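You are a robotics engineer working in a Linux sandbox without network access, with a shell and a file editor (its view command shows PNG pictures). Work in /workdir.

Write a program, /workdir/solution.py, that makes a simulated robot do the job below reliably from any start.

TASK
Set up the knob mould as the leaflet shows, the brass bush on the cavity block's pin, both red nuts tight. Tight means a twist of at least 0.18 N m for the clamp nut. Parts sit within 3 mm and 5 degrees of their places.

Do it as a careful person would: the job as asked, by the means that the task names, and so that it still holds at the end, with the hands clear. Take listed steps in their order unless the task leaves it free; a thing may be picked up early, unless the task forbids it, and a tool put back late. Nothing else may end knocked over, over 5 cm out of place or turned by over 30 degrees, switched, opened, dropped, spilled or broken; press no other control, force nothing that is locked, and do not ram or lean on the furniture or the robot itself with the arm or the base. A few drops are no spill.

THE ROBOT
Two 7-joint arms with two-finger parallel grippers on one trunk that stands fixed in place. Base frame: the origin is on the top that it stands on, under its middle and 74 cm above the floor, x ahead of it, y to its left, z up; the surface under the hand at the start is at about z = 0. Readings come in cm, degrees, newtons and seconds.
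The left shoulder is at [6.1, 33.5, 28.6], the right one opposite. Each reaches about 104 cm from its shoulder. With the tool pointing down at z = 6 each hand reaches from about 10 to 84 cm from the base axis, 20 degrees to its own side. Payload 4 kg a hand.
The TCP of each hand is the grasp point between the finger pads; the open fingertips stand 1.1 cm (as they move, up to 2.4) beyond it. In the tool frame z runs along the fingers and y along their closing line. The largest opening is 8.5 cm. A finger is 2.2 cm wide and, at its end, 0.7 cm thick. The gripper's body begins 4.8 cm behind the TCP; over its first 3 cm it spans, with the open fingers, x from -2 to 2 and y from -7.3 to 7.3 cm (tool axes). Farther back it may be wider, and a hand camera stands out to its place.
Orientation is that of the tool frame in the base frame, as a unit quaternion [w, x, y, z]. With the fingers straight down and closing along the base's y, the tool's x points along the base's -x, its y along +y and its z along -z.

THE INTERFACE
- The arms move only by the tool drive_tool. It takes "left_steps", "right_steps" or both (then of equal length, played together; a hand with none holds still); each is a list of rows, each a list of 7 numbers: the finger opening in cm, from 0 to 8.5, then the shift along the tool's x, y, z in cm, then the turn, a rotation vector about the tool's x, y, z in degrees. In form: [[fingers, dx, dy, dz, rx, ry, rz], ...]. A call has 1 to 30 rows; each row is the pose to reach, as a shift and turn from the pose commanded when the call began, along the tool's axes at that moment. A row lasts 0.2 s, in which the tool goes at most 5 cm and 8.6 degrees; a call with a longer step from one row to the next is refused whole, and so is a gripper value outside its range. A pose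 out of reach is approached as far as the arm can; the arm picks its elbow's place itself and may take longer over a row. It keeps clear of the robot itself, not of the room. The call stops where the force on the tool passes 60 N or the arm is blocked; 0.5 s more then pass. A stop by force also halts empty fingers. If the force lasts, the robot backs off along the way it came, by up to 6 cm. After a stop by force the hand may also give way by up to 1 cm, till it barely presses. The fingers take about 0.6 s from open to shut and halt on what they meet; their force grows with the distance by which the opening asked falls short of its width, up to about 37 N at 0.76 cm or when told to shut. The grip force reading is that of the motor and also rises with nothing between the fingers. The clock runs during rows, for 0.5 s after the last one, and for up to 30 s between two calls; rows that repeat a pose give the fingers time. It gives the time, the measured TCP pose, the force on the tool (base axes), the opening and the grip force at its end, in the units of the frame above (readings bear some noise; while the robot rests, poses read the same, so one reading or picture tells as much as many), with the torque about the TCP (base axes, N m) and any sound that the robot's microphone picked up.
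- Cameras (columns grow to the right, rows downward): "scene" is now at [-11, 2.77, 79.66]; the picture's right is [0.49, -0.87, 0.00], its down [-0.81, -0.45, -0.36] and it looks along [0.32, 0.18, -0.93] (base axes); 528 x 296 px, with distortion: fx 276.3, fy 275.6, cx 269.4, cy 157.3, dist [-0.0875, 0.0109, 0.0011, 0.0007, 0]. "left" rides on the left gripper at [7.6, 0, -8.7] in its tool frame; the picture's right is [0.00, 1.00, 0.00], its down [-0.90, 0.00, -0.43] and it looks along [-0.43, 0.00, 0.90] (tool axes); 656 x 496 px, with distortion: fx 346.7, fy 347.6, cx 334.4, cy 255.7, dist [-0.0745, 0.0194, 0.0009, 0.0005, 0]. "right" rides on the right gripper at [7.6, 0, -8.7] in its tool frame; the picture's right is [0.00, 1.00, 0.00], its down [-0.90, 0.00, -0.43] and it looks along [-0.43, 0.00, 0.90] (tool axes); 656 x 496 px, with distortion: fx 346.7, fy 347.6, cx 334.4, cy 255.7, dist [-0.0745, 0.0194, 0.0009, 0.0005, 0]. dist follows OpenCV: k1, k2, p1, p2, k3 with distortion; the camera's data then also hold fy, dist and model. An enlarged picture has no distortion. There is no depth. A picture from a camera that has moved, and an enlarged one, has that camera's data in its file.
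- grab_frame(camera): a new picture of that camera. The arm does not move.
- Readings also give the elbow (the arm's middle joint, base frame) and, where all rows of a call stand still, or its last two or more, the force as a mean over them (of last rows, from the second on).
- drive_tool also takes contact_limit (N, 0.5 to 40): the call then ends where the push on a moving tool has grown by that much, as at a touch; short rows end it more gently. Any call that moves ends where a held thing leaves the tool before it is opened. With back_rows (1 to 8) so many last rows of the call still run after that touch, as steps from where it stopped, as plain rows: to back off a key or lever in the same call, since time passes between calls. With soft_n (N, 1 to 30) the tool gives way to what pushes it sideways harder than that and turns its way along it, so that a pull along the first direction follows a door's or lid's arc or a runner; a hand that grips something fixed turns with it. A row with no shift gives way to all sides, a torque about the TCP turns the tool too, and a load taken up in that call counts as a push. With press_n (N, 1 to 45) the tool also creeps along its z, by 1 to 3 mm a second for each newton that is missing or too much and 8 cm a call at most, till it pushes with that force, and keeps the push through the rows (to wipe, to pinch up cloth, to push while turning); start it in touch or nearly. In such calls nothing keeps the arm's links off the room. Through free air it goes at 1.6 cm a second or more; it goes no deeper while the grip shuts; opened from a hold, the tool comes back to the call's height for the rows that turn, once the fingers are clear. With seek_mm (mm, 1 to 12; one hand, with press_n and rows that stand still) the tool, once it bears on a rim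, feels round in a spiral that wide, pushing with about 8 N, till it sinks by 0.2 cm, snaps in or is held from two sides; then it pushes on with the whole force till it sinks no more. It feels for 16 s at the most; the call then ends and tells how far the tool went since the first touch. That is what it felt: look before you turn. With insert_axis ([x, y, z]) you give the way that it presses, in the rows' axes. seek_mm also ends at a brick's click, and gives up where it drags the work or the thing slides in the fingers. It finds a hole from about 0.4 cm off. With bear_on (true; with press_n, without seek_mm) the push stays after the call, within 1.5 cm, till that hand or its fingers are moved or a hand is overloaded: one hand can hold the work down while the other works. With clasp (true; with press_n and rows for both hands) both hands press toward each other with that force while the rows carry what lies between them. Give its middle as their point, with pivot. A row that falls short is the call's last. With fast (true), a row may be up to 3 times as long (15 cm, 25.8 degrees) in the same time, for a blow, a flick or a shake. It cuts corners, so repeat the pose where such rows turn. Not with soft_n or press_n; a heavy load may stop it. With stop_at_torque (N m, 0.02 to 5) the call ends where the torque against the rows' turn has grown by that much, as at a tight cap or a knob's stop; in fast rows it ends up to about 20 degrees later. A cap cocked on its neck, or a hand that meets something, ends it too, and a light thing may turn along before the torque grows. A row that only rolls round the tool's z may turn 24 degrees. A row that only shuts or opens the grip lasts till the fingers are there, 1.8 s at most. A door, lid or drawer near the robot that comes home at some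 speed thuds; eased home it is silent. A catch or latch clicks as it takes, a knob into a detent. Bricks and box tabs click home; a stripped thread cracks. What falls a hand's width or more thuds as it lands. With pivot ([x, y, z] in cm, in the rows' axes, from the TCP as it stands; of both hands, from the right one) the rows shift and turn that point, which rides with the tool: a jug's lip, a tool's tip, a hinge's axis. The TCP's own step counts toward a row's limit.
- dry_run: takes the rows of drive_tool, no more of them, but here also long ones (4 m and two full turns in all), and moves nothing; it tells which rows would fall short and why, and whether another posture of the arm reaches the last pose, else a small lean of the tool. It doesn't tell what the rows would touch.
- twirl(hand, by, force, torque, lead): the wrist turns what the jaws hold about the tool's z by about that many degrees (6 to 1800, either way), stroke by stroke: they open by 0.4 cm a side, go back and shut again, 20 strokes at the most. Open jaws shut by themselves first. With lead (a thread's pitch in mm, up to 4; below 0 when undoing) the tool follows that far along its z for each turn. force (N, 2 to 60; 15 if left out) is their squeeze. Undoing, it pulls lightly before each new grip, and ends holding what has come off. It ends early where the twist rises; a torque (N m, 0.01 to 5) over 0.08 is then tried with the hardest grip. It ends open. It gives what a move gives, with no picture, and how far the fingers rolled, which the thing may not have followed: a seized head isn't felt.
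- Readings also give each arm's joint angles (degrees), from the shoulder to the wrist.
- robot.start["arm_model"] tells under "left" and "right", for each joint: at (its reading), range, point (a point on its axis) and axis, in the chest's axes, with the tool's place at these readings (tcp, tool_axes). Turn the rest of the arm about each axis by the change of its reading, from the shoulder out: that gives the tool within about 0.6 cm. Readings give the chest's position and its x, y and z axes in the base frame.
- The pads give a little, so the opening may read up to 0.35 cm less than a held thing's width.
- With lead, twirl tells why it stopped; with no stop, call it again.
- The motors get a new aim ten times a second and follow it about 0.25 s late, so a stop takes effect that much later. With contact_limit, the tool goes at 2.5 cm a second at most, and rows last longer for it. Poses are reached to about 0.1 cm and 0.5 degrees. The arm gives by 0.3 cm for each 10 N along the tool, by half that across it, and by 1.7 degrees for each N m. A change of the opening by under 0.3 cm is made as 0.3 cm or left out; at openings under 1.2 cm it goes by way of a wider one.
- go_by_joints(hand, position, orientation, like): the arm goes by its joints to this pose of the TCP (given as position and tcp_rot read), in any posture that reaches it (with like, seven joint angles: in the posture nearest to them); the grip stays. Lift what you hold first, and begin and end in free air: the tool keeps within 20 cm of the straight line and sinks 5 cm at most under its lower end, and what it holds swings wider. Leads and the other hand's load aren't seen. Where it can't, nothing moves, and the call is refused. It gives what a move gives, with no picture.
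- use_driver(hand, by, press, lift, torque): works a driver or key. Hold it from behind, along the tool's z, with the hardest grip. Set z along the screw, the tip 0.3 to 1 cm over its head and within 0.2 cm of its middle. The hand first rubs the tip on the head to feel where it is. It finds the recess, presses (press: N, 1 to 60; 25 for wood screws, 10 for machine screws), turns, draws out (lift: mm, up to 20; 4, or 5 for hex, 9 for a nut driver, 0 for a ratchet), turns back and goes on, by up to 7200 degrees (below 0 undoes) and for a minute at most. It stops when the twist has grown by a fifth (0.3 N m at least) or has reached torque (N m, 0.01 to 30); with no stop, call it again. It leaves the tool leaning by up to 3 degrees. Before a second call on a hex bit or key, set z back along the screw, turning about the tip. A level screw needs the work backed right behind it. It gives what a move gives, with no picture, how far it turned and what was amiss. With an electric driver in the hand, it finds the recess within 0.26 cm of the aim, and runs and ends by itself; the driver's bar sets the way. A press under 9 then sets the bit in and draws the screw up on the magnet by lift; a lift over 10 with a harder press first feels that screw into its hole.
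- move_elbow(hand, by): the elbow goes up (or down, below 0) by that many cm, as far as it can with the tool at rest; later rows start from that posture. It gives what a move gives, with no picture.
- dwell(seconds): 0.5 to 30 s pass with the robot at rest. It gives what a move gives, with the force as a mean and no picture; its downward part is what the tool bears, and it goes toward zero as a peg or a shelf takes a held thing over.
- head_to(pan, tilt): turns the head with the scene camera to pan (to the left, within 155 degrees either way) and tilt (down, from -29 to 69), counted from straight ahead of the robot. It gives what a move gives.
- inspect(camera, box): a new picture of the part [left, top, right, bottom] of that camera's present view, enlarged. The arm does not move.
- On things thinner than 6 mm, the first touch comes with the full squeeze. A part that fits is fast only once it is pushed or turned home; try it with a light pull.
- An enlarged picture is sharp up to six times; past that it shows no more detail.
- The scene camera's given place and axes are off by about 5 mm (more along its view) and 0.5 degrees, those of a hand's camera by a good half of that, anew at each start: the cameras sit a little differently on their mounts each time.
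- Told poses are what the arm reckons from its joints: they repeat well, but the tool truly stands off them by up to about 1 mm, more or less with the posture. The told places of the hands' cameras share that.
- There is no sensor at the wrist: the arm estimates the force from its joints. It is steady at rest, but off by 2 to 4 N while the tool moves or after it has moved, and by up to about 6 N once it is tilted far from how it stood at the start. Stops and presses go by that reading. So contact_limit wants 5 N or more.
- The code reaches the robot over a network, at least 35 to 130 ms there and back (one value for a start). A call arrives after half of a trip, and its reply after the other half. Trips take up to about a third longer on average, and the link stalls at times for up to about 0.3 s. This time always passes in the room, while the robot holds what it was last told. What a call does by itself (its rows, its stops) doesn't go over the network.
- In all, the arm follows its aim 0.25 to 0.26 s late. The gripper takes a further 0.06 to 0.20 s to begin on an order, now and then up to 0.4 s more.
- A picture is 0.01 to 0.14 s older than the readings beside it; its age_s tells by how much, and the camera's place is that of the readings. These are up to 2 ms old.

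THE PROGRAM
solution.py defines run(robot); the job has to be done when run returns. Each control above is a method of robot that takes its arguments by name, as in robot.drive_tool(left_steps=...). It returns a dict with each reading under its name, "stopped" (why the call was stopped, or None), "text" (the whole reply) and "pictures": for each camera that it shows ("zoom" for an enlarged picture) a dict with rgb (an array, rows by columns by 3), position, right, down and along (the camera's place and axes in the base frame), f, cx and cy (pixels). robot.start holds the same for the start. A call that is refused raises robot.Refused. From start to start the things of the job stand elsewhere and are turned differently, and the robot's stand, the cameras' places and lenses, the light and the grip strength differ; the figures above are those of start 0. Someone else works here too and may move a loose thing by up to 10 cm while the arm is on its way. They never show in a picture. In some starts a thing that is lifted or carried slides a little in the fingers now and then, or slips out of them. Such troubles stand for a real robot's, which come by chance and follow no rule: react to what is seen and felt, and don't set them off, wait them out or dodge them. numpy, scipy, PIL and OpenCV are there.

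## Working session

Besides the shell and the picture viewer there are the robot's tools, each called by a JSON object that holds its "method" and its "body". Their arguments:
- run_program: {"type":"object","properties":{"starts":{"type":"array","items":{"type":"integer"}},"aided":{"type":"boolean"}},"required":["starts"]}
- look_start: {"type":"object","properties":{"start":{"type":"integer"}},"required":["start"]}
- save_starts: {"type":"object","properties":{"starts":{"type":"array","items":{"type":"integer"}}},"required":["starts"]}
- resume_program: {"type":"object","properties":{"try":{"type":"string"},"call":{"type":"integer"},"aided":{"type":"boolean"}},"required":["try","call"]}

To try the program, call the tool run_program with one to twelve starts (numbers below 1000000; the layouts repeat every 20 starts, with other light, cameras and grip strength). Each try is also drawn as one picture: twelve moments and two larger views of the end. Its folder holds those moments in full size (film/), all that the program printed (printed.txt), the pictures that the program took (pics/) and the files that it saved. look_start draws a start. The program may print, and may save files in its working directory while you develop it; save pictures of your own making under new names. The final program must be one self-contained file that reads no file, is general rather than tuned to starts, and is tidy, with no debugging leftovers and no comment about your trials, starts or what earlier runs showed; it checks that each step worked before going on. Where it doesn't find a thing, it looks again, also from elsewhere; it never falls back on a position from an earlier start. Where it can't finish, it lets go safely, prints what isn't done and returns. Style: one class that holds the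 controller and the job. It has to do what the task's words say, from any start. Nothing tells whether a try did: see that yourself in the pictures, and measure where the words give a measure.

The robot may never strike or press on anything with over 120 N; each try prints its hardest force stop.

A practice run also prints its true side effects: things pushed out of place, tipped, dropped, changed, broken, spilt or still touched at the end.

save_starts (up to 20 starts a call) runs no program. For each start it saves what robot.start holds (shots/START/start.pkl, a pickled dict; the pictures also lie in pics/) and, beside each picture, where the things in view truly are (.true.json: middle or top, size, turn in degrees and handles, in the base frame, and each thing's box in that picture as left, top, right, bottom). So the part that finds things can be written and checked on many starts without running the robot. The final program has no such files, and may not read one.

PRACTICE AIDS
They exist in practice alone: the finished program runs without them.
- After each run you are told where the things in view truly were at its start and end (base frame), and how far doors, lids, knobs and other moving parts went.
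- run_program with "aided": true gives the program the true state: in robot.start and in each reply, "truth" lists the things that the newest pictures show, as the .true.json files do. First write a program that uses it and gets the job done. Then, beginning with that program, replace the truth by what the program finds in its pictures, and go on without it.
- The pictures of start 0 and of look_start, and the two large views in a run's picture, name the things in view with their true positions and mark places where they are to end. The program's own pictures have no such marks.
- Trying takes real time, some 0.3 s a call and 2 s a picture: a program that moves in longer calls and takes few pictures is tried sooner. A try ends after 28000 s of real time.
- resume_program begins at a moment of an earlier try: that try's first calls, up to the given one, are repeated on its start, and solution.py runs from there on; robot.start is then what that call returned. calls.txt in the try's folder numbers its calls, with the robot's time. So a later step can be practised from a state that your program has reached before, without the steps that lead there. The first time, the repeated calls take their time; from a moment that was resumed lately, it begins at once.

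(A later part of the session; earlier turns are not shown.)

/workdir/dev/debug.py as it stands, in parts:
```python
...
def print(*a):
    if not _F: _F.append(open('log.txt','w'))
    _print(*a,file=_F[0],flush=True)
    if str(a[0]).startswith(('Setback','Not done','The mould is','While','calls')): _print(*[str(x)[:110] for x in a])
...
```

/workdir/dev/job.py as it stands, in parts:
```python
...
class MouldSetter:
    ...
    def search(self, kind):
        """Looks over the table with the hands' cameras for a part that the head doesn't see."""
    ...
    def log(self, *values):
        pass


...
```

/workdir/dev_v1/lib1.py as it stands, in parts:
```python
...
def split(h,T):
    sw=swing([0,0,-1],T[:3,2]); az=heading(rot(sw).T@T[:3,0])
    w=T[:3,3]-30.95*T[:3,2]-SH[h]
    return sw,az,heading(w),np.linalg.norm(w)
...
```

```bash
cd /workdir; cat > dev/sumr.py <<'EOF'
import sys,glob,re
# compact view of the unusual lines of a batch
for d in sorted(glob.glob('/workdir/runs/%s*'%sys.argv[1])):
    print('==',d.split('/')[-1]); n=0
    for l in open(d+'/log.txt'):
        l=l.rstrip(); keep=False
        if re.search(r'Setback|Not done|While|stopped: (?!the twist)| seek (?!sprue)| search |heard|sound|dry:',l) and ' twirl ' not in l and 'sank and' not in l: keep=True
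        m=re.search(r' load .* (\d\.\d\d) d \[(.*?)\] ([\d.]+)deg',l)
        if m and (float(m[1])<.35 or max(abs(float(x)) for x in m[2].split())>.25 or float(m[3])>5) and not ('sprue' in l and float(m[2].split()[2])<0): keep=True
        m=re.search(r' see (.*?) (-?\d\.\d\d) at .*? tilt ([\d.]+)',l)
        if m and (float(m[2])<.8 or (float(m[3])>3 and m[1]!='bolster')): keep=True
        m=re.search(r' in (.*?) (-?[\d.]+) \[',l)
        if m and float(m[2])>{'clamp nut':.95,'sprue bush':.65}.get(m[1],.3): keep=True
        m=re.search(r' seat (.*?) (-?\d\.\d\d) local \[(.*?)\]',l)
        if m and (.28<float(m[2])<.6 or (float(m[2])>.28 and float(m[3].split()[2])>.14 and m[1] not in('clamp nut','sprue bush'))): keep=True
        m=re.search(r' cal (\w+) .*\] ([\d.]+)',l)
        if m and (float(m[2])>.025): keep=True
        m=re.search(r' grip (.*) [\d.]+ (\d+)$',l)
        if m and int(m[2])>(3 if m[1]!='bolster' else 16): keep=True
        if keep:
            n+=1
            if n<=int(sys.argv[2] if len(sys.argv)>2 else 25): print(re.sub(r' +',' ',l)[:135])
EOF
python3 dev/sumr.py 022 20; grep -h "seat sprue" runs/022_start4[0-4]/log.txt | cut -c1-120
```

```text
== 022_start30
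 #105 t156 r load guide pin 0.89 d [-0. 0.03 0.44] 0.2deg ERR [ 0.07 0.07 -0.07] tilt 0
 #167 stopped: stopped in row 3 (left hand): the held thing left the tool; the commanded pose is now the measured one
Setback: the cavity block has slipped from the fingers.
 #213 t273 l load cavity block 0.82 d [0. 0.03 0.64] 0.2deg ERR [ 0.03 -0.03 -0.15] tilt 0
 #294 t357 l grip sprue bush 2.96 20
== 022_start40
 #61 t84 r seat guide pin 0.59 local [-0. 0.01 0.05] 0.2deg ERR [ 0.13 0.13 -0.01] tilt 0
 #94 t114 r see cavity block 0.97 at [15.22 -8.59 2. ] tilt 21.4 ERR [ 0.12 0.11 -0.1 ] tilt 21
 #98 t118 r see cavity block 0.94 at [15.23 -8.56 2. ] tilt 21.3 ERR [ 0.13 0.14 -0.1 ] tilt 21
 #102 t123 r grip cavity block 3.96 5
 #112 t132 r in cavity block 0.42 [0.4, -0.9, 0.3] 0.4 False
 #124 t143 r see brass bush 0.97 at [15.4 10.16 0.8 ] tilt 90.2 ERR [0.1 0.06 0. ] tilt 90
 #128 t146 r see brass bush 0.97 at [15.41 10.21 0.8 ] tilt 90.1 ERR [0.11 0.11 0. ] tilt 90
 #149 t176 r see brass bush 0.95 at [27.47 2.15 2. ] tilt 90.4 ERR [ 0.07 -0.05 0. ] tilt 90
 #153 t178 r see brass bush 0.97 at [27.47 2.16 2. ] tilt 90.2 ERR [ 0.07 -0.04 0. ] tilt 90
 #157 t184 r grip brass bush 1.56 45
== 022_start41
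 #103 t146 r grip guide pin 1.0 20
 #171 t206 r in cavity block 0.99 [0.8, -0.7, -2.5] 0.1 True
 #173 t211 r seek cavity block 0.13 [0.8, -0.2, -3.9]
== 022_start42
 #77 t110 l see guide pin 0.72 at [ 20.05 -16.38 1.94] tilt 0.3 ERR [-0.05 0.02 -0.06] tilt 0
 #283 t318 r see clamp nut 0.00 at [34.13 5.58 1.91] tilt 0.0 ERR [-4.87 3.78 0.01] tilt 0
Setback: the clamp nut is not where it was seen.
== 022_start43
 #132 stopped: stopped in row 4 (left hand): the held thing left the tool; the commanded pose is now the measured one
Setback: the cavity block has slipped from the fingers.
 #174 t203 l load cavity block 0.79 d [ 0. -0.02 0.4 ] 0.2deg ERR [ 0.08 -0. -0.15] tilt 0
 #237 stopped: stopped in row 3 (right hand): the held thing left the tool; the commanded pose is now the measured one
Setback: the upper half has slipped from the fingers.
 #286 t315 r load upper half 0.89 d [-0.04 -0.03 0.39] 0.1deg ERR [ 0.1 0. -0.04] tilt 0
 #316 stopped: stopped in row 3 (left hand): the held thing left the tool; the commanded pose is now the measured one
Setback: the sprue bush has slipped from the fingers.
 #368 t403 l in sprue bush 0.7 [0.1, 0.3, 1.1] -0.05 True
== 022_start44
 #111 t146 r see cavity block 1.00 at [15.25 9.17 2.27] tilt 35.0 ERR [ 0.05 -0.03 -0.03] tilt 35
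 #115 t148 r see cavity block 0.99 at [15.23 9.18 2.27] tilt 35.0 ERR [ 0.03 -0.02 -0.03] tilt 35
 #119 t155 r grip cavity block 3.95 17
 #179 t214 l see upper half 0.34 at [33.79 37.11 2.07] tilt 2.5 ERR [ 2.99 -0.99 -0.53] tilt 0
Setback: the upper half is not where it was seen.
 #216 t252 l grip upper half 5.59 12
== 022_start45
 #82 t106 r search [29. 11. 1.] [('guide pin', array([23.5, 14.1, 3.1]), 0, 0.86)]
 #119 t143 r see cavity block 0.00 at [16.32 6.46 1.38] tilt 0.0 ERR [-0.88 -7.84 -0.12] tilt 0
Setback: the cavity block is not where it was seen.
== 022_start46
 #131 t165 r in cavity block 0.75 [-1.8, -3.8, 0.9] -0.1 True
 #133 t169 r seek cavity block -0.06 [-1.2, -2.4, -0.1]
  #284 t345 r seat sprue bush 0.82 local [ 0.01 -0.01 -0.01] 0.7deg ERR [ 0.07  0.09 -0.06] tilt 1
  #296 t362 r seat sprue bush 0.81 local [ 0.01 -0.01 -0.01] 0.8deg ERR [ 0.07  0.1  -0.05] tilt 0
  #284 t334 l seat sprue bush 0.96 local [ 0.   -0.    0.22] 0.2deg ERR [-0.02 -0.09  0.07] tilt 0
  #295 t349 l seat sprue bush 0.98 local [0.   0.   0.01] 0.2deg ERR [-0.03  0.02 -0.03] tilt 0
  #263 t296 r seat sprue bush 0.87 local [-0.01  0.   -0.08] 0.5deg ERR [ 0.08 -0.04 -0.14] tilt 0
  #274 t311 r seat sprue bush 0.87 local [-0.01  0.   -0.08] 0.4deg ERR [ 0.09 -0.01 -0.13] tilt 0
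  #338 t373 l seat sprue bush 0.20 local [ 0.    0.   -0.17] 0.1deg ERR [-2.94 36.2   3.98] tilt 0
  #341 t378 l seat sprue bush 0.19 local [ 0.   -0.   -0.17] 0.0deg ERR [-2.95 36.21  3.98] tilt 0
  #345 t383 l seat sprue bush 0.23 local [ 0.   -0.   -0.22] 0.1deg ERR [-2.95 36.18  3.93] tilt 0
  #375 t414 l seat sprue bush 0.97 local [ 0.   -0.    0.13] 0.3deg ERR [ 0.06 -0.07 -0.02] tilt 0
  #386 t429 l seat sprue bush 0.98 local [ 0.    0.01 -0.03] 0.6deg ERR [ 0.06 -0.06 -0.08] tilt 0
  #263 t301 l seat sprue bush 0.93 local [ 0.   -0.02 -0.07] 1.0deg ERR [ 0.08  0.05 -0.12] tilt 0
  #274 t316 l seat sprue bush 0.92 local [ 0.   -0.01 -0.07] 0.8deg ERR [-0.01  0.01 -0.13] tilt 0
```

{"method": "run_program", "body": {"starts": [47,48,49,50,51,52,53,54,55,56,57,58], "aided": true}}

```text
start 47: the program ran to its end; ended at 793 s after 396 calls; force stops 0; side effects: none; picture: runs/023_start47/film.png
truly, at the start (base frame, cm): mould bolster middle [27.9, 8.4, 4.6], turned -56.0 degrees; cavity block middle [22.9, -5.3, 2.7], turned -36.0 degrees; upper mould half middle [35.2, 32.8, 2.6], turned -175.0 degrees; sprue bush middle [28.6, -20.8, 2.2], turned -151.0 degrees; clamp nut middle [41.0, 14.6, 1.9], turned 19.0 degrees; clamp nut middle [48.2, -0.9, 1.9], turned -17.0 degrees; leaflet middle [63.4, 7.9, 13.3], turned -90.0 degrees; microfibre cloth middle [35.8, -41.3, 2.0], its own corners [[34.7, -39.8, 0.1], [30.3, -48.2, 0.1], [43.1, -42.6, 0.1], [42.3, -30.9, 0.1]], 22% lying open; mould kit board middle [35.9, 6.0, 1.2], turned -90.0 degrees; printed vase middle [83.0, -2.6, 45.3], turned -75.0 degrees; printed pot middle [83.0, 6.8, 42.8], turned -46.0 degrees
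truly, at the end (base frame, cm): mould bolster middle [29.9, 4.0, 4.6], turned -56.0 degrees; guide pin middle [33.2, 2.1, 4.2], turned 102.0 degrees; guide pin middle [26.6, 5.8, 4.2], turned 106.0 degrees; upper mould half middle [29.9, 3.9, 4.8], turned 124.0 degrees; sprue bush middle [29.8, 3.9, 6.4], turned -146.0 degrees; clamp nut middle [33.1, -0.6, 6.9], turned 39.0 degrees; clamp nut middle [26.7, 8.6, 6.9], turned -41.0 degrees; microfibre cloth middle [35.8, -41.3, 2.0], its own corners [[34.7, -39.8, 0.1], [30.3, -48.2, 0.1], [43.1, -42.6, 0.1], [42.3, -30.9, 0.1]], 22% lying open
The mould is set up.
calls 396 pics 92 cpu 42

start 48: the program ran to its end; ended at 756 s after 367 calls; force stops 0; side effects: none; picture: runs/023_start48/film.png
truly, at the start (base frame, cm): mould bolster middle [28.7, -0.3, 4.6], turned -91.0 degrees; cavity block middle [22.9, -11.9, 2.7], turned -96.0 degrees; upper mould half middle [42.8, 13.9, 2.6], turned 12.0 degrees; sprue bush middle [24.1, -30.2, 2.2], turned 9.0 degrees; clamp nut middle [38.5, 25.9, 1.9], turned -46.0 degrees; clamp nut middle [32.2, 13.5, 1.9], turned -8.0 degrees; mould kit board middle [35.2, -0.4, 1.2], turned -91.0 degrees; leaflet middle [62.3, -2.2, 13.3], turned -91.0 degrees; microfibre cloth middle [35.8, -46.3, 2.0], its own corners [[34.6, -44.8, 0.1], [30.3, -53.2, 0.1], [43.0, -47.7, 0.1], [42.3, -36.0, 0.1]], 22% lying open
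truly, at the end (base frame, cm): mould bolster middle [28.7, -0.4, 4.6], turned -91.0 degrees; guide pin middle [30.4, -3.8, 4.2], turned 36.0 degrees; guide pin middle [27.1, 3.1, 4.2], turned 67.0 degrees; cavity block middle [28.8, -0.4, 3.7], turned -98.0 degrees; upper mould half middle [28.8, -0.4, 4.8], turned -91.0 degrees; sprue bush middle [28.8, -0.4, 6.4], turned 50.0 degrees; clamp nut middle [28.6, -6.0, 6.9], turned -80.0 degrees; clamp nut middle [28.8, 5.2, 6.9], turned -25.0 degrees; microfibre cloth middle [35.8, -46.3, 2.0], its own corners [[34.6, -44.8, 0.1], [30.3, -53.2, 0.1], [43.0, -47.7, 0.1], [42.3, -36.0, 0.1]], 22% lying open
Setback: the sprue bush is not where it was seen.
The mould is set up.
calls 367 pics 93 cpu 40

start 49: the program ran to its end; ended at 858 s after 452 calls; force stops 0; side effects: none; picture: runs/023_start49/film.png
truly, at the start (base frame, cm): mould bolster middle [17.0, 0.3, 4.1], turned 161.0 degrees; cavity block middle [21.3, -16.0, 2.7], turned 61.0 degrees; brass bush middle [27.2, -8.4, 2.0], turned 148.0 degrees; upper mould half middle [34.1, 20.4, 2.6], turned 88.0 degrees; sprue bush middle [35.8, -13.0, 2.2], turned 50.0 degrees; clamp nut middle [44.3, 15.3, 1.9], turned -71.0 degrees; clamp nut middle [37.0, -6.4, 1.9], turned 112.0 degrees; leaflet middle [62.5, -8.2, 13.3], turned -92.0 degrees; microfibre cloth middle [35.8, -46.3, 2.0], its own corners [[34.7, -44.8, 0.1], [30.3, -53.2, 0.1], [43.1, -47.6, 0.1], [42.3, -35.9, 0.1]], 22% lying open; mould kit board middle [34.3, 3.7, 1.2], turned -91.0 degrees
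truly, at the end (base frame, cm): mould bolster middle [28.4, 1.7, 4.6], turned -169.0 degrees; guide pin middle [31.3, 4.0, 4.2], turned -15.0 degrees; guide pin middle [25.3, -0.7, 4.2], turned 48.0 degrees; brass bush middle [28.4, 1.6, 4.2], turned 145.0 degrees; upper mould half middle [28.4, 1.6, 4.8], turned 11.0 degrees; sprue bush middle [28.4, 1.6, 6.4], turned 146.0 degrees; clamp nut middle [33.8, 2.8, 6.9], turned -88.0 degrees; clamp nut middle [22.9, 0.6, 6.9], turned 99.0 degrees; microfibre cloth middle [35.8, -46.3, 2.0], its own corners [[34.7, -44.8, 0.1], [30.3, -53.2, 0.1], [43.1, -47.6, 0.1], [42.3, -35.9, 0.1]], 22% lying open
Setback: the sprue bush has slipped from the fingers.
The mould is set up.
calls 452 pics 106 cpu 50

start 50: the program ran to its end; ended at 1089 s after 716 calls; force stops 0; side effects: none; picture: runs/023_start50/film.png
truly, at the start (base frame, cm): mould bolster middle [14.0, -3.5, 4.2], turned 164.0 degrees; cavity block middle [23.4, -18.1, 2.7], turned -19.0 degrees; upper mould half middle [32.2, 5.0, 2.6], turned 16.0 degrees; sprue bush middle [22.9, -34.9, 2.2], turned -152.0 degrees; clamp nut middle [28.7, -10.5, 1.9], turned 14.0 degrees; clamp nut middle [36.3, -15.5, 1.9], turned 38.0 degrees; leaflet middle [58.2, 2.9, 13.3], turned -90.0 degrees; microfibre cloth middle [30.8, -51.3, 2.0], its own corners [[29.6, -49.8, 0.1], [25.3, -58.2, 0.1], [38.0, -52.7, 0.1], [37.3, -41.0, 0.1]], 22% lying open; mould kit board middle [30.3, -5.8, 1.2], turned -87.0 degrees
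truly, at the end (base frame, cm): mould bolster middle [32.8, 18.3, 4.6], turned -166.0 degrees; guide pin middle [29.9, 15.8, 4.2], turned 28.0 degrees; guide pin middle [35.7, 20.8, 4.2], turned 108.0 degrees; upper mould half middle [32.8, 18.3, 4.8], turned 15.0 degrees; sprue bush middle [32.8, 18.3, 6.4], turned 164.0 degrees; clamp nut middle [27.3, 17.0, 6.9], turned 65.0 degrees; clamp nut middle [38.2, 19.7, 6.9], turned 26.0 degrees; microfibre cloth middle [30.8, -51.3, 2.0], its own corners [[29.6, -49.8, 0.1], [25.3, -58.2, 0.1], [38.0, -52.7, 0.1], [37.3, -41.0, 0.1]], 22% lying open
Setback: no way is clear for the left arm.
Setback: no way is clear for the left arm.
Setback: no way is clear for the left arm.
Setback: no way is clear for the left arm.
Setback: no way is clear for the left arm.
Setback: no way is clear for the left arm.
Setback: no way is clear for the left arm.
Setback: the left arm fell short.
Setback: no way is clear for the left arm.
Setback: no way is clear for the left arm.
Setback: no way is clear for the left arm.
The mould is set up.
calls 716 pics 219 cpu 92

start 51: the program ran to its end; ended at 849 s after 372 calls; force stops 0; side effects: none; picture: runs/023_start51/film.png
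truly, at the start (base frame, cm): mould bolster middle [18.5, 0.3, 4.0], turned 120.0 degrees; guide pin middle [21.1, -15.4, 2.0], turned -99.0 degrees; guide pin middle [28.8, 4.2, 3.2], turned -179.0 degrees; cavity block middle [30.1, -1.9, 2.7], turned -166.0 degrees; brass bush middle [20.0, -19.5, 0.8], turned -105.0 degrees; upper mould half middle [40.6, 18.8, 2.6], turned 27.0 degrees; sprue bush middle [39.7, -19.5, 2.2], turned 9.0 degrees; clamp nut middle [35.5, -11.3, 1.9], turned 120.0 degrees; clamp nut middle [44.6, 2.5, 1.9], turned 160.0 degrees; leaflet middle [62.2, -0.2, 13.3], turned -88.0 degrees; mould kit board middle [35.9, 1.0, 1.2], turned -90.0 degrees; microfibre cloth middle [35.8, -46.3, 2.0], its own corners [[34.7, -44.8, 0.1], [30.3, -53.2, 0.1], [43.1, -47.6, 0.1], [42.3, -35.9, 0.1]], 22% lying open
truly, at the end (base frame, cm): mould bolster middle [36.0, 6.9, 4.6], turned 150.0 degrees; guide pin middle [39.8, 6.6, 4.2], turned -58.0 degrees; guide pin middle [32.2, 7.1, 4.2], turned -98.0 degrees; cavity block middle [36.0, 6.8, 3.7], turned -114.0 degrees; upper mould half middle [36.1, 6.8, 4.8], turned -30.0 degrees; sprue bush middle [36.1, 6.8, 6.4], turned 56.0 degrees; clamp nut middle [31.2, 9.7, 6.9], turned 103.0 degrees; clamp nut middle [40.9, 4.1, 6.9], turned 126.0 degrees; microfibre cloth middle [35.8, -46.3, 2.0], its own corners [[34.7, -44.8, 0.1], [30.3, -53.2, 0.1], [43.1, -47.6, 0.1], [42.3, -35.9, 0.1]], 22% lying open
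The mould is set up.
calls 372 pics 88 cpu 40

start 52: the program ran to its end; ended at 852 s after 443 calls; force stops 0; side effects: none; picture: runs/023_start52/film.png
truly, at the start (base frame, cm): mould bolster middle [18.2, -3.8, 4.1], turned -162.0 degrees; guide pin middle [23.6, 17.1, 3.2], turned 77.0 degrees; cavity block middle [24.8, -17.0, 2.7], turned 69.0 degrees; brass bush middle [19.8, -13.5, 0.8], turned 169.0 degrees; upper mould half middle [35.8, 27.8, 2.6], turned 103.0 degrees; sprue bush middle [39.5, -17.6, 2.2], turned 101.0 degrees; clamp nut middle [40.5, -8.1, 1.9], turned 78.0 degrees; clamp nut middle [44.4, 12.0, 1.9], turned 116.0 degrees; mould kit board middle [35.9, 1.0, 1.2], turned -90.0 degrees; leaflet middle [62.1, 1.6, 13.3], turned -90.0 degrees; microfibre cloth middle [35.8, -46.3, 2.0], its own corners [[34.7, -44.8, 0.1], [30.3, -53.2, 0.1], [43.1, -47.6, 0.1], [42.3, -35.9, 0.1]], 22% lying open
truly, at the end (base frame, cm): mould bolster middle [29.9, -1.0, 4.6], turned -162.0 degrees; guide pin middle [32.6, 1.6, 4.2], turned 41.0 degrees; guide pin middle [27.2, -3.7, 4.2], turned 84.0 degrees; cavity block middle [29.9, -1.1, 3.7], turned 26.0 degrees; brass bush middle [29.9, -1.1, 4.2], turned 129.0 degrees; upper mould half middle [29.9, -1.1, 4.8], turned -162.0 degrees; sprue bush middle [30.0, -1.1, 6.4], turned 99.0 degrees; clamp nut middle [35.2, 0.7, 6.9], turned 51.0 degrees; clamp nut middle [24.6, -2.7, 6.9], turned 64.0 degrees; microfibre cloth middle [35.8, -46.3, 2.0], its own corners [[34.7, -44.8, 0.1], [30.3, -53.2, 0.1], [43.1, -47.6, 0.1], [42.3, -35.9, 0.1]], 22% lying open
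Setback: the brass bush has slipped from the fingers.
The mould is set up.
calls 443 pics 107 cpu 50

start 53: the program ran to its end; ended at 900 s after 425 calls; force stops 0; side effects: none; picture: runs/023_start53/film.png
truly, at the start (base frame, cm): mould bolster middle [14.3, -16.6, 4.1], turned -1.0 degrees; guide pin middle [18.8, -31.0, 3.2], turned 166.0 degrees; cavity block middle [13.5, 5.5, 1.5], turned -58.0 degrees; brass bush middle [25.1, -4.2, 2.0], turned 23.0 degrees; upper mould half middle [28.7, 14.5, 2.6], turned -132.0 degrees; sprue bush middle [35.5, -25.6, 2.2], turned 46.0 degrees; clamp nut middle [28.2, -18.0, 1.9], turned -80.0 degrees; clamp nut middle [43.9, -13.2, 1.9], turned -168.0 degrees; leaflet middle [57.5, -10.4, 13.3], turned -90.0 degrees; mould kit board middle [31.9, -11.9, 1.2], turned -90.0 degrees; microfibre cloth middle [30.8, -56.3, 2.0], its own corners [[29.6, -54.8, 0.1], [25.3, -63.2, 0.1], [38.0, -57.7, 0.1], [37.3, -46.0, 0.1]], 22% lying open
truly, at the end (base frame, cm): mould bolster middle [35.9, -5.9, 4.6], turned 58.0 degrees; guide pin middle [35.6, -9.7, 4.2], turned 165.0 degrees; guide pin middle [36.2, -2.1, 4.2], turned 149.0 degrees; upper mould half middle [35.9, -5.9, 4.8], turned -122.0 degrees; sprue bush middle [35.9, -5.9, 6.4], turned 45.0 degrees; clamp nut middle [32.9, -10.6, 6.9], turned -179.0 degrees; clamp nut middle [38.8, -1.1, 6.9], turned 153.0 degrees; microfibre cloth middle [30.8, -56.3, 2.0], its own corners [[29.6, -54.8, 0.1], [25.3, -63.2, 0.1], [38.0, -57.7, 0.1], [37.3, -46.0, 0.1]], 22% lying open
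Setback: the upper half has slipped from the fingers.
The mould is set up.
calls 425 pics 101 cpu 46

start 54: the program ran to its end; ended at 309 s after 225 calls; force stops 0; side effects: none; picture: runs/023_start54/film.png
truly, at the start (base frame, cm): mould bolster middle [11.2, 2.1, 4.3], turned 84.0 degrees; guide pin middle [18.9, 2.6, 3.2], turned 127.0 degrees; cavity block middle [17.2, -16.7, 2.7], turned -29.0 degrees; upper mould half middle [27.0, 15.8, 2.6], turned -119.0 degrees; sprue bush middle [27.0, -22.8, 2.2], turned 134.0 degrees; clamp nut middle [36.2, 9.9, 1.9], turned -27.0 degrees; clamp nut middle [32.5, -9.9, 1.9], turned 68.0 degrees; leaflet middle [52.3, -5.4, 13.3], turned -89.0 degrees; microfibre cloth middle [25.8, -46.3, 2.0], its own corners [[24.6, -44.8, 0.1], [20.3, -53.2, 0.1], [33.0, -47.7, 0.1], [32.3, -36.0, 0.1]], 22% lying open; mould kit board middle [25.9, 1.0, 1.2], turned -90.0 degrees
truly, at the end (base frame, cm): mould bolster middle [9.8, 2.5, 4.1], turned 91.0 degrees; cavity block middle [17.2, -16.7, 2.7], turned -29.0 degrees; brass bush middle [8.9, -16.8, 0.8], turned 30.0 degrees; upper mould half middle [27.0, 15.8, 2.6], turned -119.0 degrees; sprue bush middle [27.0, -22.8, 2.2], turned 134.0 degrees; clamp nut middle [36.2, 9.9, 1.9], turned -27.0 degrees; clamp nut middle [32.5, -9.9, 1.9], turned 68.0 degrees; microfibre cloth middle [25.8, -46.3, 2.0], its own corners [[24.6, -44.8, 0.1], [20.3, -53.2, 0.1], [33.0, -47.7, 0.1], [32.3, -36.0, 0.1]], 22% lying open
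Setback: the bolster is not where it was seen.
Setback: the right arm fell short.
Setback: the fingers have no room at the bolster.
Setback: the fingers have no room at the bolster.
Setback: the fingers have no room at the bolster.
Setback: the fingers have no room at the bolster.
Setback: the fingers have no room at the bolster.
Setback: the fingers have no room at the bolster.
Setback: the fingers have no room at the bolster.
Setback: the fingers have no room at the bolster.
Setback: the fingers have no room at the bolster.
Setback: the fingers have no room at the bolster.
Setback: the fingers have no room at the bolster.
Setback: the fingers have no room at the bolster.
Not done: guide pin, guide pin, cavity block, brass bush, upper half, sprue bush, clamp nut, clamp nut.
calls 225 pics 131 cpu 159

start 55: the program ran to its end; ended at 894 s after 509 calls; force stops 0; side effects: none; picture: runs/023_start55/film.png
truly, at the start (base frame, cm): mould bolster middle [28.3, 1.2, 4.6], turned 93.0 degrees; cavity block middle [25.5, -15.5, 2.7], turned 76.0 degrees; brass bush middle [19.9, -2.8, 0.8], turned -48.0 degrees; upper mould half middle [39.6, 18.8, 2.6], turned 27.0 degrees; sprue bush middle [33.0, -27.8, 2.2], turned 137.0 degrees; clamp nut middle [43.3, -13.8, 1.9], turned 124.0 degrees; clamp nut middle [37.8, -16.7, 1.9], turned 118.0 degrees; microfibre cloth middle [35.8, -51.3, 2.0], its own corners [[34.6, -49.8, 0.1], [30.3, -58.2, 0.1], [43.0, -52.7, 0.1], [42.3, -41.0, 0.1]], 22% lying open; leaflet middle [63.3, -3.0, 13.3], turned -91.0 degrees; mould kit board middle [35.9, -4.0, 1.2], turned -90.0 degrees
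truly, at the end (base frame, cm): mould bolster middle [28.3, 1.2, 4.6], turned 93.0 degrees; guide pin middle [26.5, 4.5, 4.2], turned -158.0 degrees; guide pin middle [30.2, -2.1, 4.2], turned 50.0 degrees; upper mould half middle [28.4, 1.2, 4.8], turned -87.0 degrees; sprue bush middle [28.4, 1.2, 6.4], turned 140.0 degrees; clamp nut middle [28.0, 6.8, 6.9], turned 107.0 degrees; clamp nut middle [28.6, -4.4, 6.9], turned 84.0 degrees; microfibre cloth middle [35.8, -51.3, 2.0], its own corners [[34.6, -49.8, 0.1], [30.3, -58.2, 0.1], [43.0, -52.7, 0.1], [42.3, -41.0, 0.1]], 22% lying open
Setback: the cavity block has slipped from the fingers.
Setback: the upper half has slipped from the fingers.
Setback: the upper half has slipped from the fingers.
Setback: the upper half has slipped from the fingers.
The mould is set up.
calls 509 pics 136 cpu 54

start 56: the program ran to its end; ended at 775 s after 375 calls; force stops 0; side effects: none; picture: runs/023_start56/film.png
truly, at the start (base frame, cm): mould bolster middle [14.3, 8.9, 4.1], turned -55.0 degrees; guide pin middle [25.8, 8.9, 3.2], turned 155.0 degrees; cavity block middle [19.5, -12.1, 2.7], turned 5.0 degrees; brass bush middle [14.2, -10.2, 0.8], turned -161.0 degrees; upper mould half middle [32.3, 21.8, 2.6], turned 95.0 degrees; sprue bush middle [38.5, -8.3, 2.2], turned 68.0 degrees; clamp nut middle [29.3, 4.9, 1.9], turned 40.0 degrees; clamp nut middle [35.1, 11.4, 1.9], turned 105.0 degrees; leaflet middle [56.8, 3.5, 13.3], turned -91.0 degrees; mould kit board middle [30.9, 6.0, 1.2], turned -90.0 degrees
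truly, at the end (base frame, cm): mould bolster middle [24.6, -2.2, 4.6], turned -25.0 degrees; guide pin middle [20.8, -2.3, 4.2], turned 154.0 degrees; guide pin middle [28.4, -2.1, 4.2], turned 151.0 degrees; upper mould half middle [24.5, -2.2, 4.8], turned 155.0 degrees; sprue bush middle [24.5, -2.2, 6.4], turned 77.0 degrees; clamp nut middle [19.5, 0.2, 6.9], turned 32.0 degrees; clamp nut middle [29.7, -4.6, 6.9], turned 68.0 degrees; microfibre cloth middle [30.8, -41.3, 2.0], its own corners [[29.7, -39.8, 0.1], [25.3, -48.2, 0.1], [38.0, -42.7, 0.1], [37.3, -31.0, 0.1]], 22% lying open
The mould is set up.
calls 375 pics 87 cpu 43

start 57: the program ran to its end; ended at 777 s after 371 calls; force stops 0; side effects: none; picture: runs/023_start57/film.png
truly, at the start (base frame, cm): mould bolster middle [15.7, 15.3, 4.0], turned -52.0 degrees; guide pin middle [30.3, 11.9, 3.2], turned 12.0 degrees; cavity block middle [28.6, -4.3, 2.7], turned 25.0 degrees; brass bush middle [23.1, -2.2, 2.0], turned 51.0 degrees; upper mould half middle [35.8, 26.5, 2.6], turned -177.0 degrees; sprue bush middle [24.6, -28.5, 2.2], turned 122.0 degrees; clamp nut middle [33.5, 4.4, 1.9], turned -153.0 degrees; clamp nut middle [43.7, 6.9, 1.9], turned 155.0 degrees; leaflet middle [62.5, -2.1, 13.3], turned -88.0 degrees; mould kit board middle [35.9, 1.0, 1.2], turned -90.0 degrees; microfibre cloth middle [35.8, -46.3, 2.0], its own corners [[34.7, -44.8, 0.1], [30.3, -53.2, 0.1], [43.1, -47.6, 0.1], [42.3, -35.9, 0.1]], 22% lying open
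truly, at the end (base frame, cm): mould bolster middle [40.2, -8.9, 4.6], turned -83.0 degrees; guide pin middle [42.3, -12.0, 4.2], turned 98.0 degrees; guide pin middle [38.1, -5.7, 4.2], turned 108.0 degrees; cavity block middle [40.2, -8.8, 3.7], turned 91.0 degrees; upper mould half middle [40.2, -8.9, 4.8], turned 97.0 degrees; sprue bush middle [40.2, -8.9, 6.4], turned 114.0 degrees; clamp nut middle [39.5, -3.3, 6.9], turned 150.0 degrees; clamp nut middle [40.9, -14.4, 6.9], turned 107.0 degrees; microfibre cloth middle [35.8, -46.3, 2.0], its own corners [[34.7, -44.8, 0.1], [30.3, -53.2, 0.1], [43.1, -47.6, 0.1], [42.3, -35.9, 0.1]], 22% lying open
The mould is set up.
calls 371 pics 88 cpu 39

start 58: the program ran to its end; ended at 778 s after 385 calls; force stops 0; side effects: none; picture: runs/023_start58/film.png
truly, at the start (base frame, cm): mould bolster middle [21.2, 3.4, 4.2], turned 105.0 degrees; guide pin middle [30.3, 23.3, 3.2], turned 43.0 degrees; guide pin middle [18.2, 19.2, 2.0], turned -76.0 degrees; cavity block middle [26.6, -11.8, 2.7], turned 135.0 degrees; brass bush middle [27.1, -18.2, 2.0], turned 40.0 degrees; upper mould half middle [44.4, 20.5, 2.6], turned -73.0 degrees; sprue bush middle [27.1, -24.5, 2.2], turned -19.0 degrees; clamp nut middle [35.7, 7.7, 1.9], turned 70.0 degrees; clamp nut middle [43.7, 1.4, 1.9], turned -15.0 degrees; leaflet middle [63.2, 2.5, 13.3], turned -90.0 degrees; mould kit board middle [36.9, 5.2, 1.2], turned -90.0 degrees; microfibre cloth middle [35.8, -41.3, 2.0], its own corners [[34.7, -39.8, 0.1], [30.3, -48.2, 0.1], [43.0, -42.7, 0.1], [42.3, -31.0, 0.1]], 22% lying open
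truly, at the end (base frame, cm): mould bolster middle [31.0, -1.0, 4.6], turned 134.0 degrees; guide pin middle [27.4, 0.3, 4.2], turned -1.0 degrees; guide pin middle [34.6, -2.2, 4.2], turned -121.0 degrees; cavity block middle [31.0, -0.9, 3.7], turned 179.0 degrees; brass bush middle [31.1, -0.9, 4.2], turned 25.0 degrees; upper mould half middle [31.0, -0.9, 4.8], turned -46.0 degrees; sprue bush middle [31.0, -1.0, 6.4], turned -19.0 degrees; clamp nut middle [34.9, -5.0, 6.9], turned 56.0 degrees; clamp nut middle [27.1, 3.0, 6.9], turned -41.0 degrees; microfibre cloth middle [35.8, -41.3, 2.0], its own corners [[34.7, -39.8, 0.1], [30.3, -48.2, 0.1], [43.0, -42.7, 0.1], [42.3, -31.0, 0.1]], 22% lying open
The mould is set up.
calls 385 pics 91 cpu 43
```

```bash
cd /workdir; python3 dev/sumr.py 023_start50 40; head -48 runs/023_start54/log.txt | cut -c1-170; python3 dev/sumr.py 023_start55 20
```

```text
== 023_start50
 #187 dry: left hand would fall short: row 8 (row 8: the arm would meet the other arm; short by 0.9 cm and 0.0 degrees; no clear postur
 #188 dry: left hand would fall short: row 9 (row 9: the arm would meet the other arm; short by 0.3 cm and 0.0 degrees; no clear postur
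Setback: no way is clear for the left arm.
 #215 dry: left hand would fall short: row 7 (row 7: the arm would meet the other arm; short by 0.6 cm and 0.0 degrees; another posture
 #218 dry: left hand would fall short: row 7 (row 7: the arm would meet the other arm; short by 1.3 cm and 0.0 degrees; no clear postur
 #219 dry: left hand would fall short: row 9 (row 9: the arm would meet the other arm; short by 0.5 cm and 0.0 degrees; no clear postur
Setback: no way is clear for the left arm.
 #247 dry: left hand would fall short: row 7 (row 7: the arm would meet the other arm; short by 0.6 cm and 0.0 degrees; no clear postur
 #248 dry: left hand would fall short: row 9 (row 9: the arm would meet the other arm; short by 0.3 cm and 0.0 degrees; no clear postur
Setback: no way is clear for the left arm.
 #276 dry: left hand would fall short: row 7 (row 7: the arm would meet the other arm; short by 0.9 cm and 0.0 degrees; no clear postur
 #277 dry: left hand would fall short: row 9 (row 9: the arm would meet the other arm; short by 0.3 cm and 0.0 degrees; no clear postur
Setback: no way is clear for the left arm.
 #305 dry: left hand would fall short: row 7 (row 7: the arm would meet the other arm; short by 1.0 cm and 0.0 degrees; no clear postur
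 #306 dry: left hand would fall short: row 9 (row 9: the arm would meet the other arm; short by 0.5 cm and 0.0 degrees; no clear postur
Setback: no way is clear for the left arm.
 #332 dry: left hand would fall short: row 7 (row 7: the arm would meet the other arm; short by 0.3 cm and 0.0 degrees; another posture
 #335 dry: left hand would fall short: row 7 (row 7: the arm would meet the other arm; short by 1.1 cm and 0.0 degrees; no clear postur
 #336 dry: left hand would fall short: row 9 (row 9: the arm would meet the other arm; short by 0.5 cm and 0.0 degrees; no clear postur
Setback: no way is clear for the left arm.
 #365 dry: left hand would fall short: row 7 (row 7: the arm would meet the other arm; short by 1.0 cm and 0.0 degrees; no clear postur
 #366 dry: left hand would fall short: row 9 (row 9: the arm would meet the other arm; short by 0.5 cm and 0.0 degrees; no clear postur
Setback: no way is clear for the left arm.
 #393 dry: left hand would fall short: row 8 (row 8: the arm would meet the other arm; short by 0.7 cm and 0.0 degrees; another posture
Setback: the left arm fell short.
 #429 dry: left hand would fall short: row 8 (row 8: the arm would meet the other arm; short by 0.8 cm and 0.0 degrees; no clear postur
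 #430 dry: left hand would fall short: row 9 (row 9: the arm would meet the other arm; short by 0.3 cm and 0.0 degrees; no clear postur
Setback: no way is clear for the left arm.
 #458 dry: left hand would fall short: row 8 (row 8: the arm would meet the other arm; short by 0.8 cm and 0.0 degrees; no clear postur
 #459 dry: left hand would fall short: row 9 (row 9: the arm would meet the other arm; short by 0.3 cm and 0.0 degrees; no clear postur
Setback: no way is clear for the left arm.
 #487 dry: left hand would fall short: row 8 (row 8: the arm would meet the other arm; short by 1.1 cm and 0.0 degrees; no clear postur
 #488 dry: left hand would fall short: row 9 (row 9: the arm would meet the other arm; short by 0.5 cm and 0.0 degrees; no clear postur
Setback: no way is clear for the left arm.
 #516 dry: left hand would fall short: row 7 (row 7: the arm would meet the other arm; short by 0.6 cm and 0.0 degrees; no clear postur
 #586 t587 l grip sprue bush 2.94 20
  #18 survey bo[10.9, 1.9]/1.00/t15 up[26.7, 15.6]/0.90/t0 ca[17.0, -17.0]/0.93/t0 sp[26.7, -23.1]/0.96/t0 cl[32.2, -10.2]/1.48/t0 cl[35.9, 9.7]/1.47/t0 br[8.6, -17.1]/1.
  #23 t40 l see bolster 0.89 at [11.22  2.29  4.33] tilt 15.1 ERR [0.02 0.19 0.03] tilt 15
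  #26 t42 l see bolster 0.87 at [11.26  2.25  4.27] tilt 15.1 ERR [ 0.06  0.15 -0.03] tilt 15
  #30 t49 l see bolster 0.88 at [11.31  1.9   4.29] tilt 15.1 ERR [ 0.11 -0.2  -0.01] tilt 15
  #34 t55 l see bolster 0.84 at [11.1   1.88  4.34] tilt 15.3 ERR [-0.1  -0.22  0.04] tilt 15
  #34 t55 l cal False [ 0.26  0.09  0.07  0.08 -0.18 -0.04] 0.011
  #44 t77 r see bolster 0.99 at [11.08  1.78  4.35] tilt 15.5 ERR [-0.12 -0.32  0.05] tilt 15
  #48 t83 r see bolster 0.94 at [11.13  2.23  4.43] tilt 15.0 ERR [-0.07  0.13  0.13] tilt 15
  #51 t88 r see bolster 0.92 at [11.54  2.14  4.29] tilt 14.9 ERR [ 0.34  0.04 -0.01] tilt 15
  #54 t91 r see bolster 0.92 at [11.46  1.76  4.38] tilt 15.3 ERR [ 0.26 -0.34  0.08] tilt 15
  #54 t91 r cal False [-0.08  0.2   0.26  0.06  0.22  0.11] 0.015
  #57 t96 r see bolster 0.95 at [11.29  2.    4.29] tilt 15.2 ERR [ 0.09 -0.1  -0.01] tilt 15
  #61 t100 r see bolster 0.96 at [11.32  2.01  4.29] tilt 15.2 ERR [ 0.12 -0.09 -0.01] tilt 15
  #66 t112 r grip bolster 3.24 10
Setback: the bolster is not where it was seen.
Setback: the right arm fell short.
  #84 survey bo[9.8, 2.5]/1.00/t12 up[27.0, 15.8]/0.94/t0 ca[17.3, -16.8]/0.93/t0 sp[27.0, -22.9]/0.96/t0 cl[32.5, -10.0]/1.48/t0 cl[36.2, 9.9]/1.47/t0 br[8.9, -16.9]/1.0
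  #90 t145 r see bolster 0.88 at [9.93 2.37 3.94] tilt 12.9 ERR [ 0.13 -0.13 -0.16] tilt 13
  #93 t150 r see bolster 0.85 at [9.96 2.38 3.99] tilt 12.8 ERR [ 0.16 -0.12 -0.11] tilt 13
  #97 t158 r see bolster 0.92 at [9.93 2.39 3.99] tilt 12.6 ERR [ 0.13 -0.11 -0.11] tilt 13
  #100 t161 r see bolster 0.94 at [9.94 2.35 3.96] tilt 12.8 ERR [ 0.14 -0.15 -0.14] tilt 13
  #100 t161 r cal False [-0.01  0.02 -0.03  0.01  0.    0.18] 0.015
Setback: the fingers have no room at the bolster.
  #115 survey bo[10.0, 2.4]/1.00/t12 up[27.0, 15.8]/0.95/t0 ca[17.3, -16.8]/0.93/t0 sp[27.0, -22.9]/0.96/t0 cl[32.5, -10.0]/1.48/t0 cl[36.2, 9.9]/1.47/t0 br[8.9, -16.9]/1
Setback: the fingers have no room at the bolster.
  #126 survey bo[10.0, 2.4]/1.00/t12 up[27.0, 15.8]/0.94/t0 ca[17.3, -16.8]/0.93/t0 sp[27.0, -22.9]/0.96/t0 cl[32.5, -10.0]/1.48/t0 cl[36.2, 9.9]/1.47/t0 br[8.9, -16.9]/1
Setback: the fingers have no room at the bolster.
  #137 survey bo[10.0, 2.4]/1.00/t12 up[27.0, 15.8]/0.94/t0 ca[17.3, -16.8]/0.93/t0 sp[27.0, -22.9]/0.96/t0 cl[32.5, -10.0]/1.48/t0 cl[36.2, 9.9]/1.47/t0 br[8.9, -16.9]/1
Setback: the fingers have no room at the bolster.
  #148 survey bo[10.0, 2.4]/1.00/t12 up[27.0, 15.8]/0.94/t0 ca[17.3, -16.8]/0.92/t0 sp[27.0, -22.9]/0.95/t0 cl[32.5, -10.0]/1.48/t0 cl[36.2, 9.9]/1.47/t0 br[8.9, -16.9]/1
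Setback: the fingers have no room at the bolster.
  #159 survey bo[10.0, 2.4]/1.00/t12 up[27.0, 15.8]/0.94/t0 ca[17.3, -16.8]/0.92/t0 sp[27.0, -22.9]/0.96/t0 cl[32.5, -10.0]/1.48/t0 cl[36.2, 9.9]/1.47/t0 br[8.9, -16.9]/1
Setback: the fingers have no room at the bolster.
  #170 survey bo[10.0, 2.4]/1.00/t12 up[27.0, 15.8]/0.94/t0 ca[17.3, -16.8]/0.92/t0 sp[27.0, -22.9]/0.96/t0 cl[32.5, -10.0]/1.48/t0 cl[36.2, 9.9]/1.47/t0 br[8.9, -16.9]/1
Setback: the fingers have no room at the bolster.
  #181 survey bo[10.0, 2.4]/1.00/t12 up[27.0, 15.8]/0.94/t0 ca[17.3, -16.8]/0.93/t0 sp[27.0, -22.9]/0.96/t0 cl[32.5, -10.0]/1.48/t0 cl[36.2, 9.9]/1.47/t0 br[8.9, -16.9]/1
Setback: the fingers have no room at the bolster.
  #192 survey bo[10.0, 2.4]/1.00/t12 up[27.0, 15.8]/0.94/t0 ca[17.3, -16.8]/0.92/t0 sp[27.0, -22.9]/0.96/t0 cl[32.5, -10.0]/1.48/t0 cl[36.2, 9.9]/1.47/t0 br[8.9, -16.9]/1
Setback: the fingers have no room at the bolster.
  #203 survey bo[10.0, 2.4]/1.00/t12 up[27.0, 15.8]/0.94/t0 ca[17.3, -16.8]/0.93/t0 sp[27.0, -22.9]/0.96/t0 cl[32.5, -10.0]/1.48/t0 cl[36.2, 9.9]/1.47/t0 br[8.9, -16.9]/1
Setback: the fingers have no room at the bolster.
  #214 survey bo[10.0, 2.4]/1.00/t12 up[27.0, 15.8]/0.94/t0 ca[17.3, -16.8]/0.92/t0 sp[27.0, -22.9]/0.96/t0 cl[32.5, -10.0]/1.48/t0 cl[36.2, 9.9]/1.48/t0 br[8.9, -16.9]/1
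Setback: the fingers have no room at the bolster.
  #225 survey bo[10.0, 2.4]/1.00/t12 up[27.0, 15.8]/0.94/t0 ca[17.3, -16.8]/0.92/t0 sp[27.0, -22.9]/0.96/t0 cl[32.5, -10.0]/1.48/t0 cl[36.2, 9.9]/1.47/t0 br[8.9, -16.9]/1
Setback: the fingers have no room at the bolster.
Not done: guide pin, guide pin, cavity block, brass bush, upper half, sprue bush, clamp nut, clamp nut.
calls 225 pics 131 cpu 159
== 023_start55
 #129 stopped: stopped in row 3 (left hand): the held thing left the tool; the commanded pose is now the measured one
Setback: the cavity block has slipped from the fingers.
 #227 stopped: stopped in row 3 (left hand): the held thing left the tool; the commanded pose is now the measured one
Setback: the upper half has slipped from the fingers.
 #254 t280 l seat upper half 0.33 local [ 0.01 0.04 -0.34] 0.2deg ERR [-11.48 -17.69 1.06] tilt 0
 #268 stopped: stopped in row 3 (left hand): the held thing left the tool; the commanded pose is now the measured one
Setback: the upper half has slipped from the fingers.
 #296 t319 l see bolster 0.76 at [28.31 1.19 4.6 ] tilt 0.0 ERR [ 0.01 -0.01 0. ] tilt 0
 #310 stopped: stopped in row 3 (left hand): the held thing left the tool; the commanded pose is now the measured one
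Setback: the upper half has slipped from the fingers.
 #359 t380 l load upper half 0.84 d [-0.02 0.03 0.66] 0.2deg ERR [-0.03 -0.04 -0.01] tilt 0
 #438 t468 r in clamp nut 0.99 [0.8, 0.6, 2.3] -0.2 True
```

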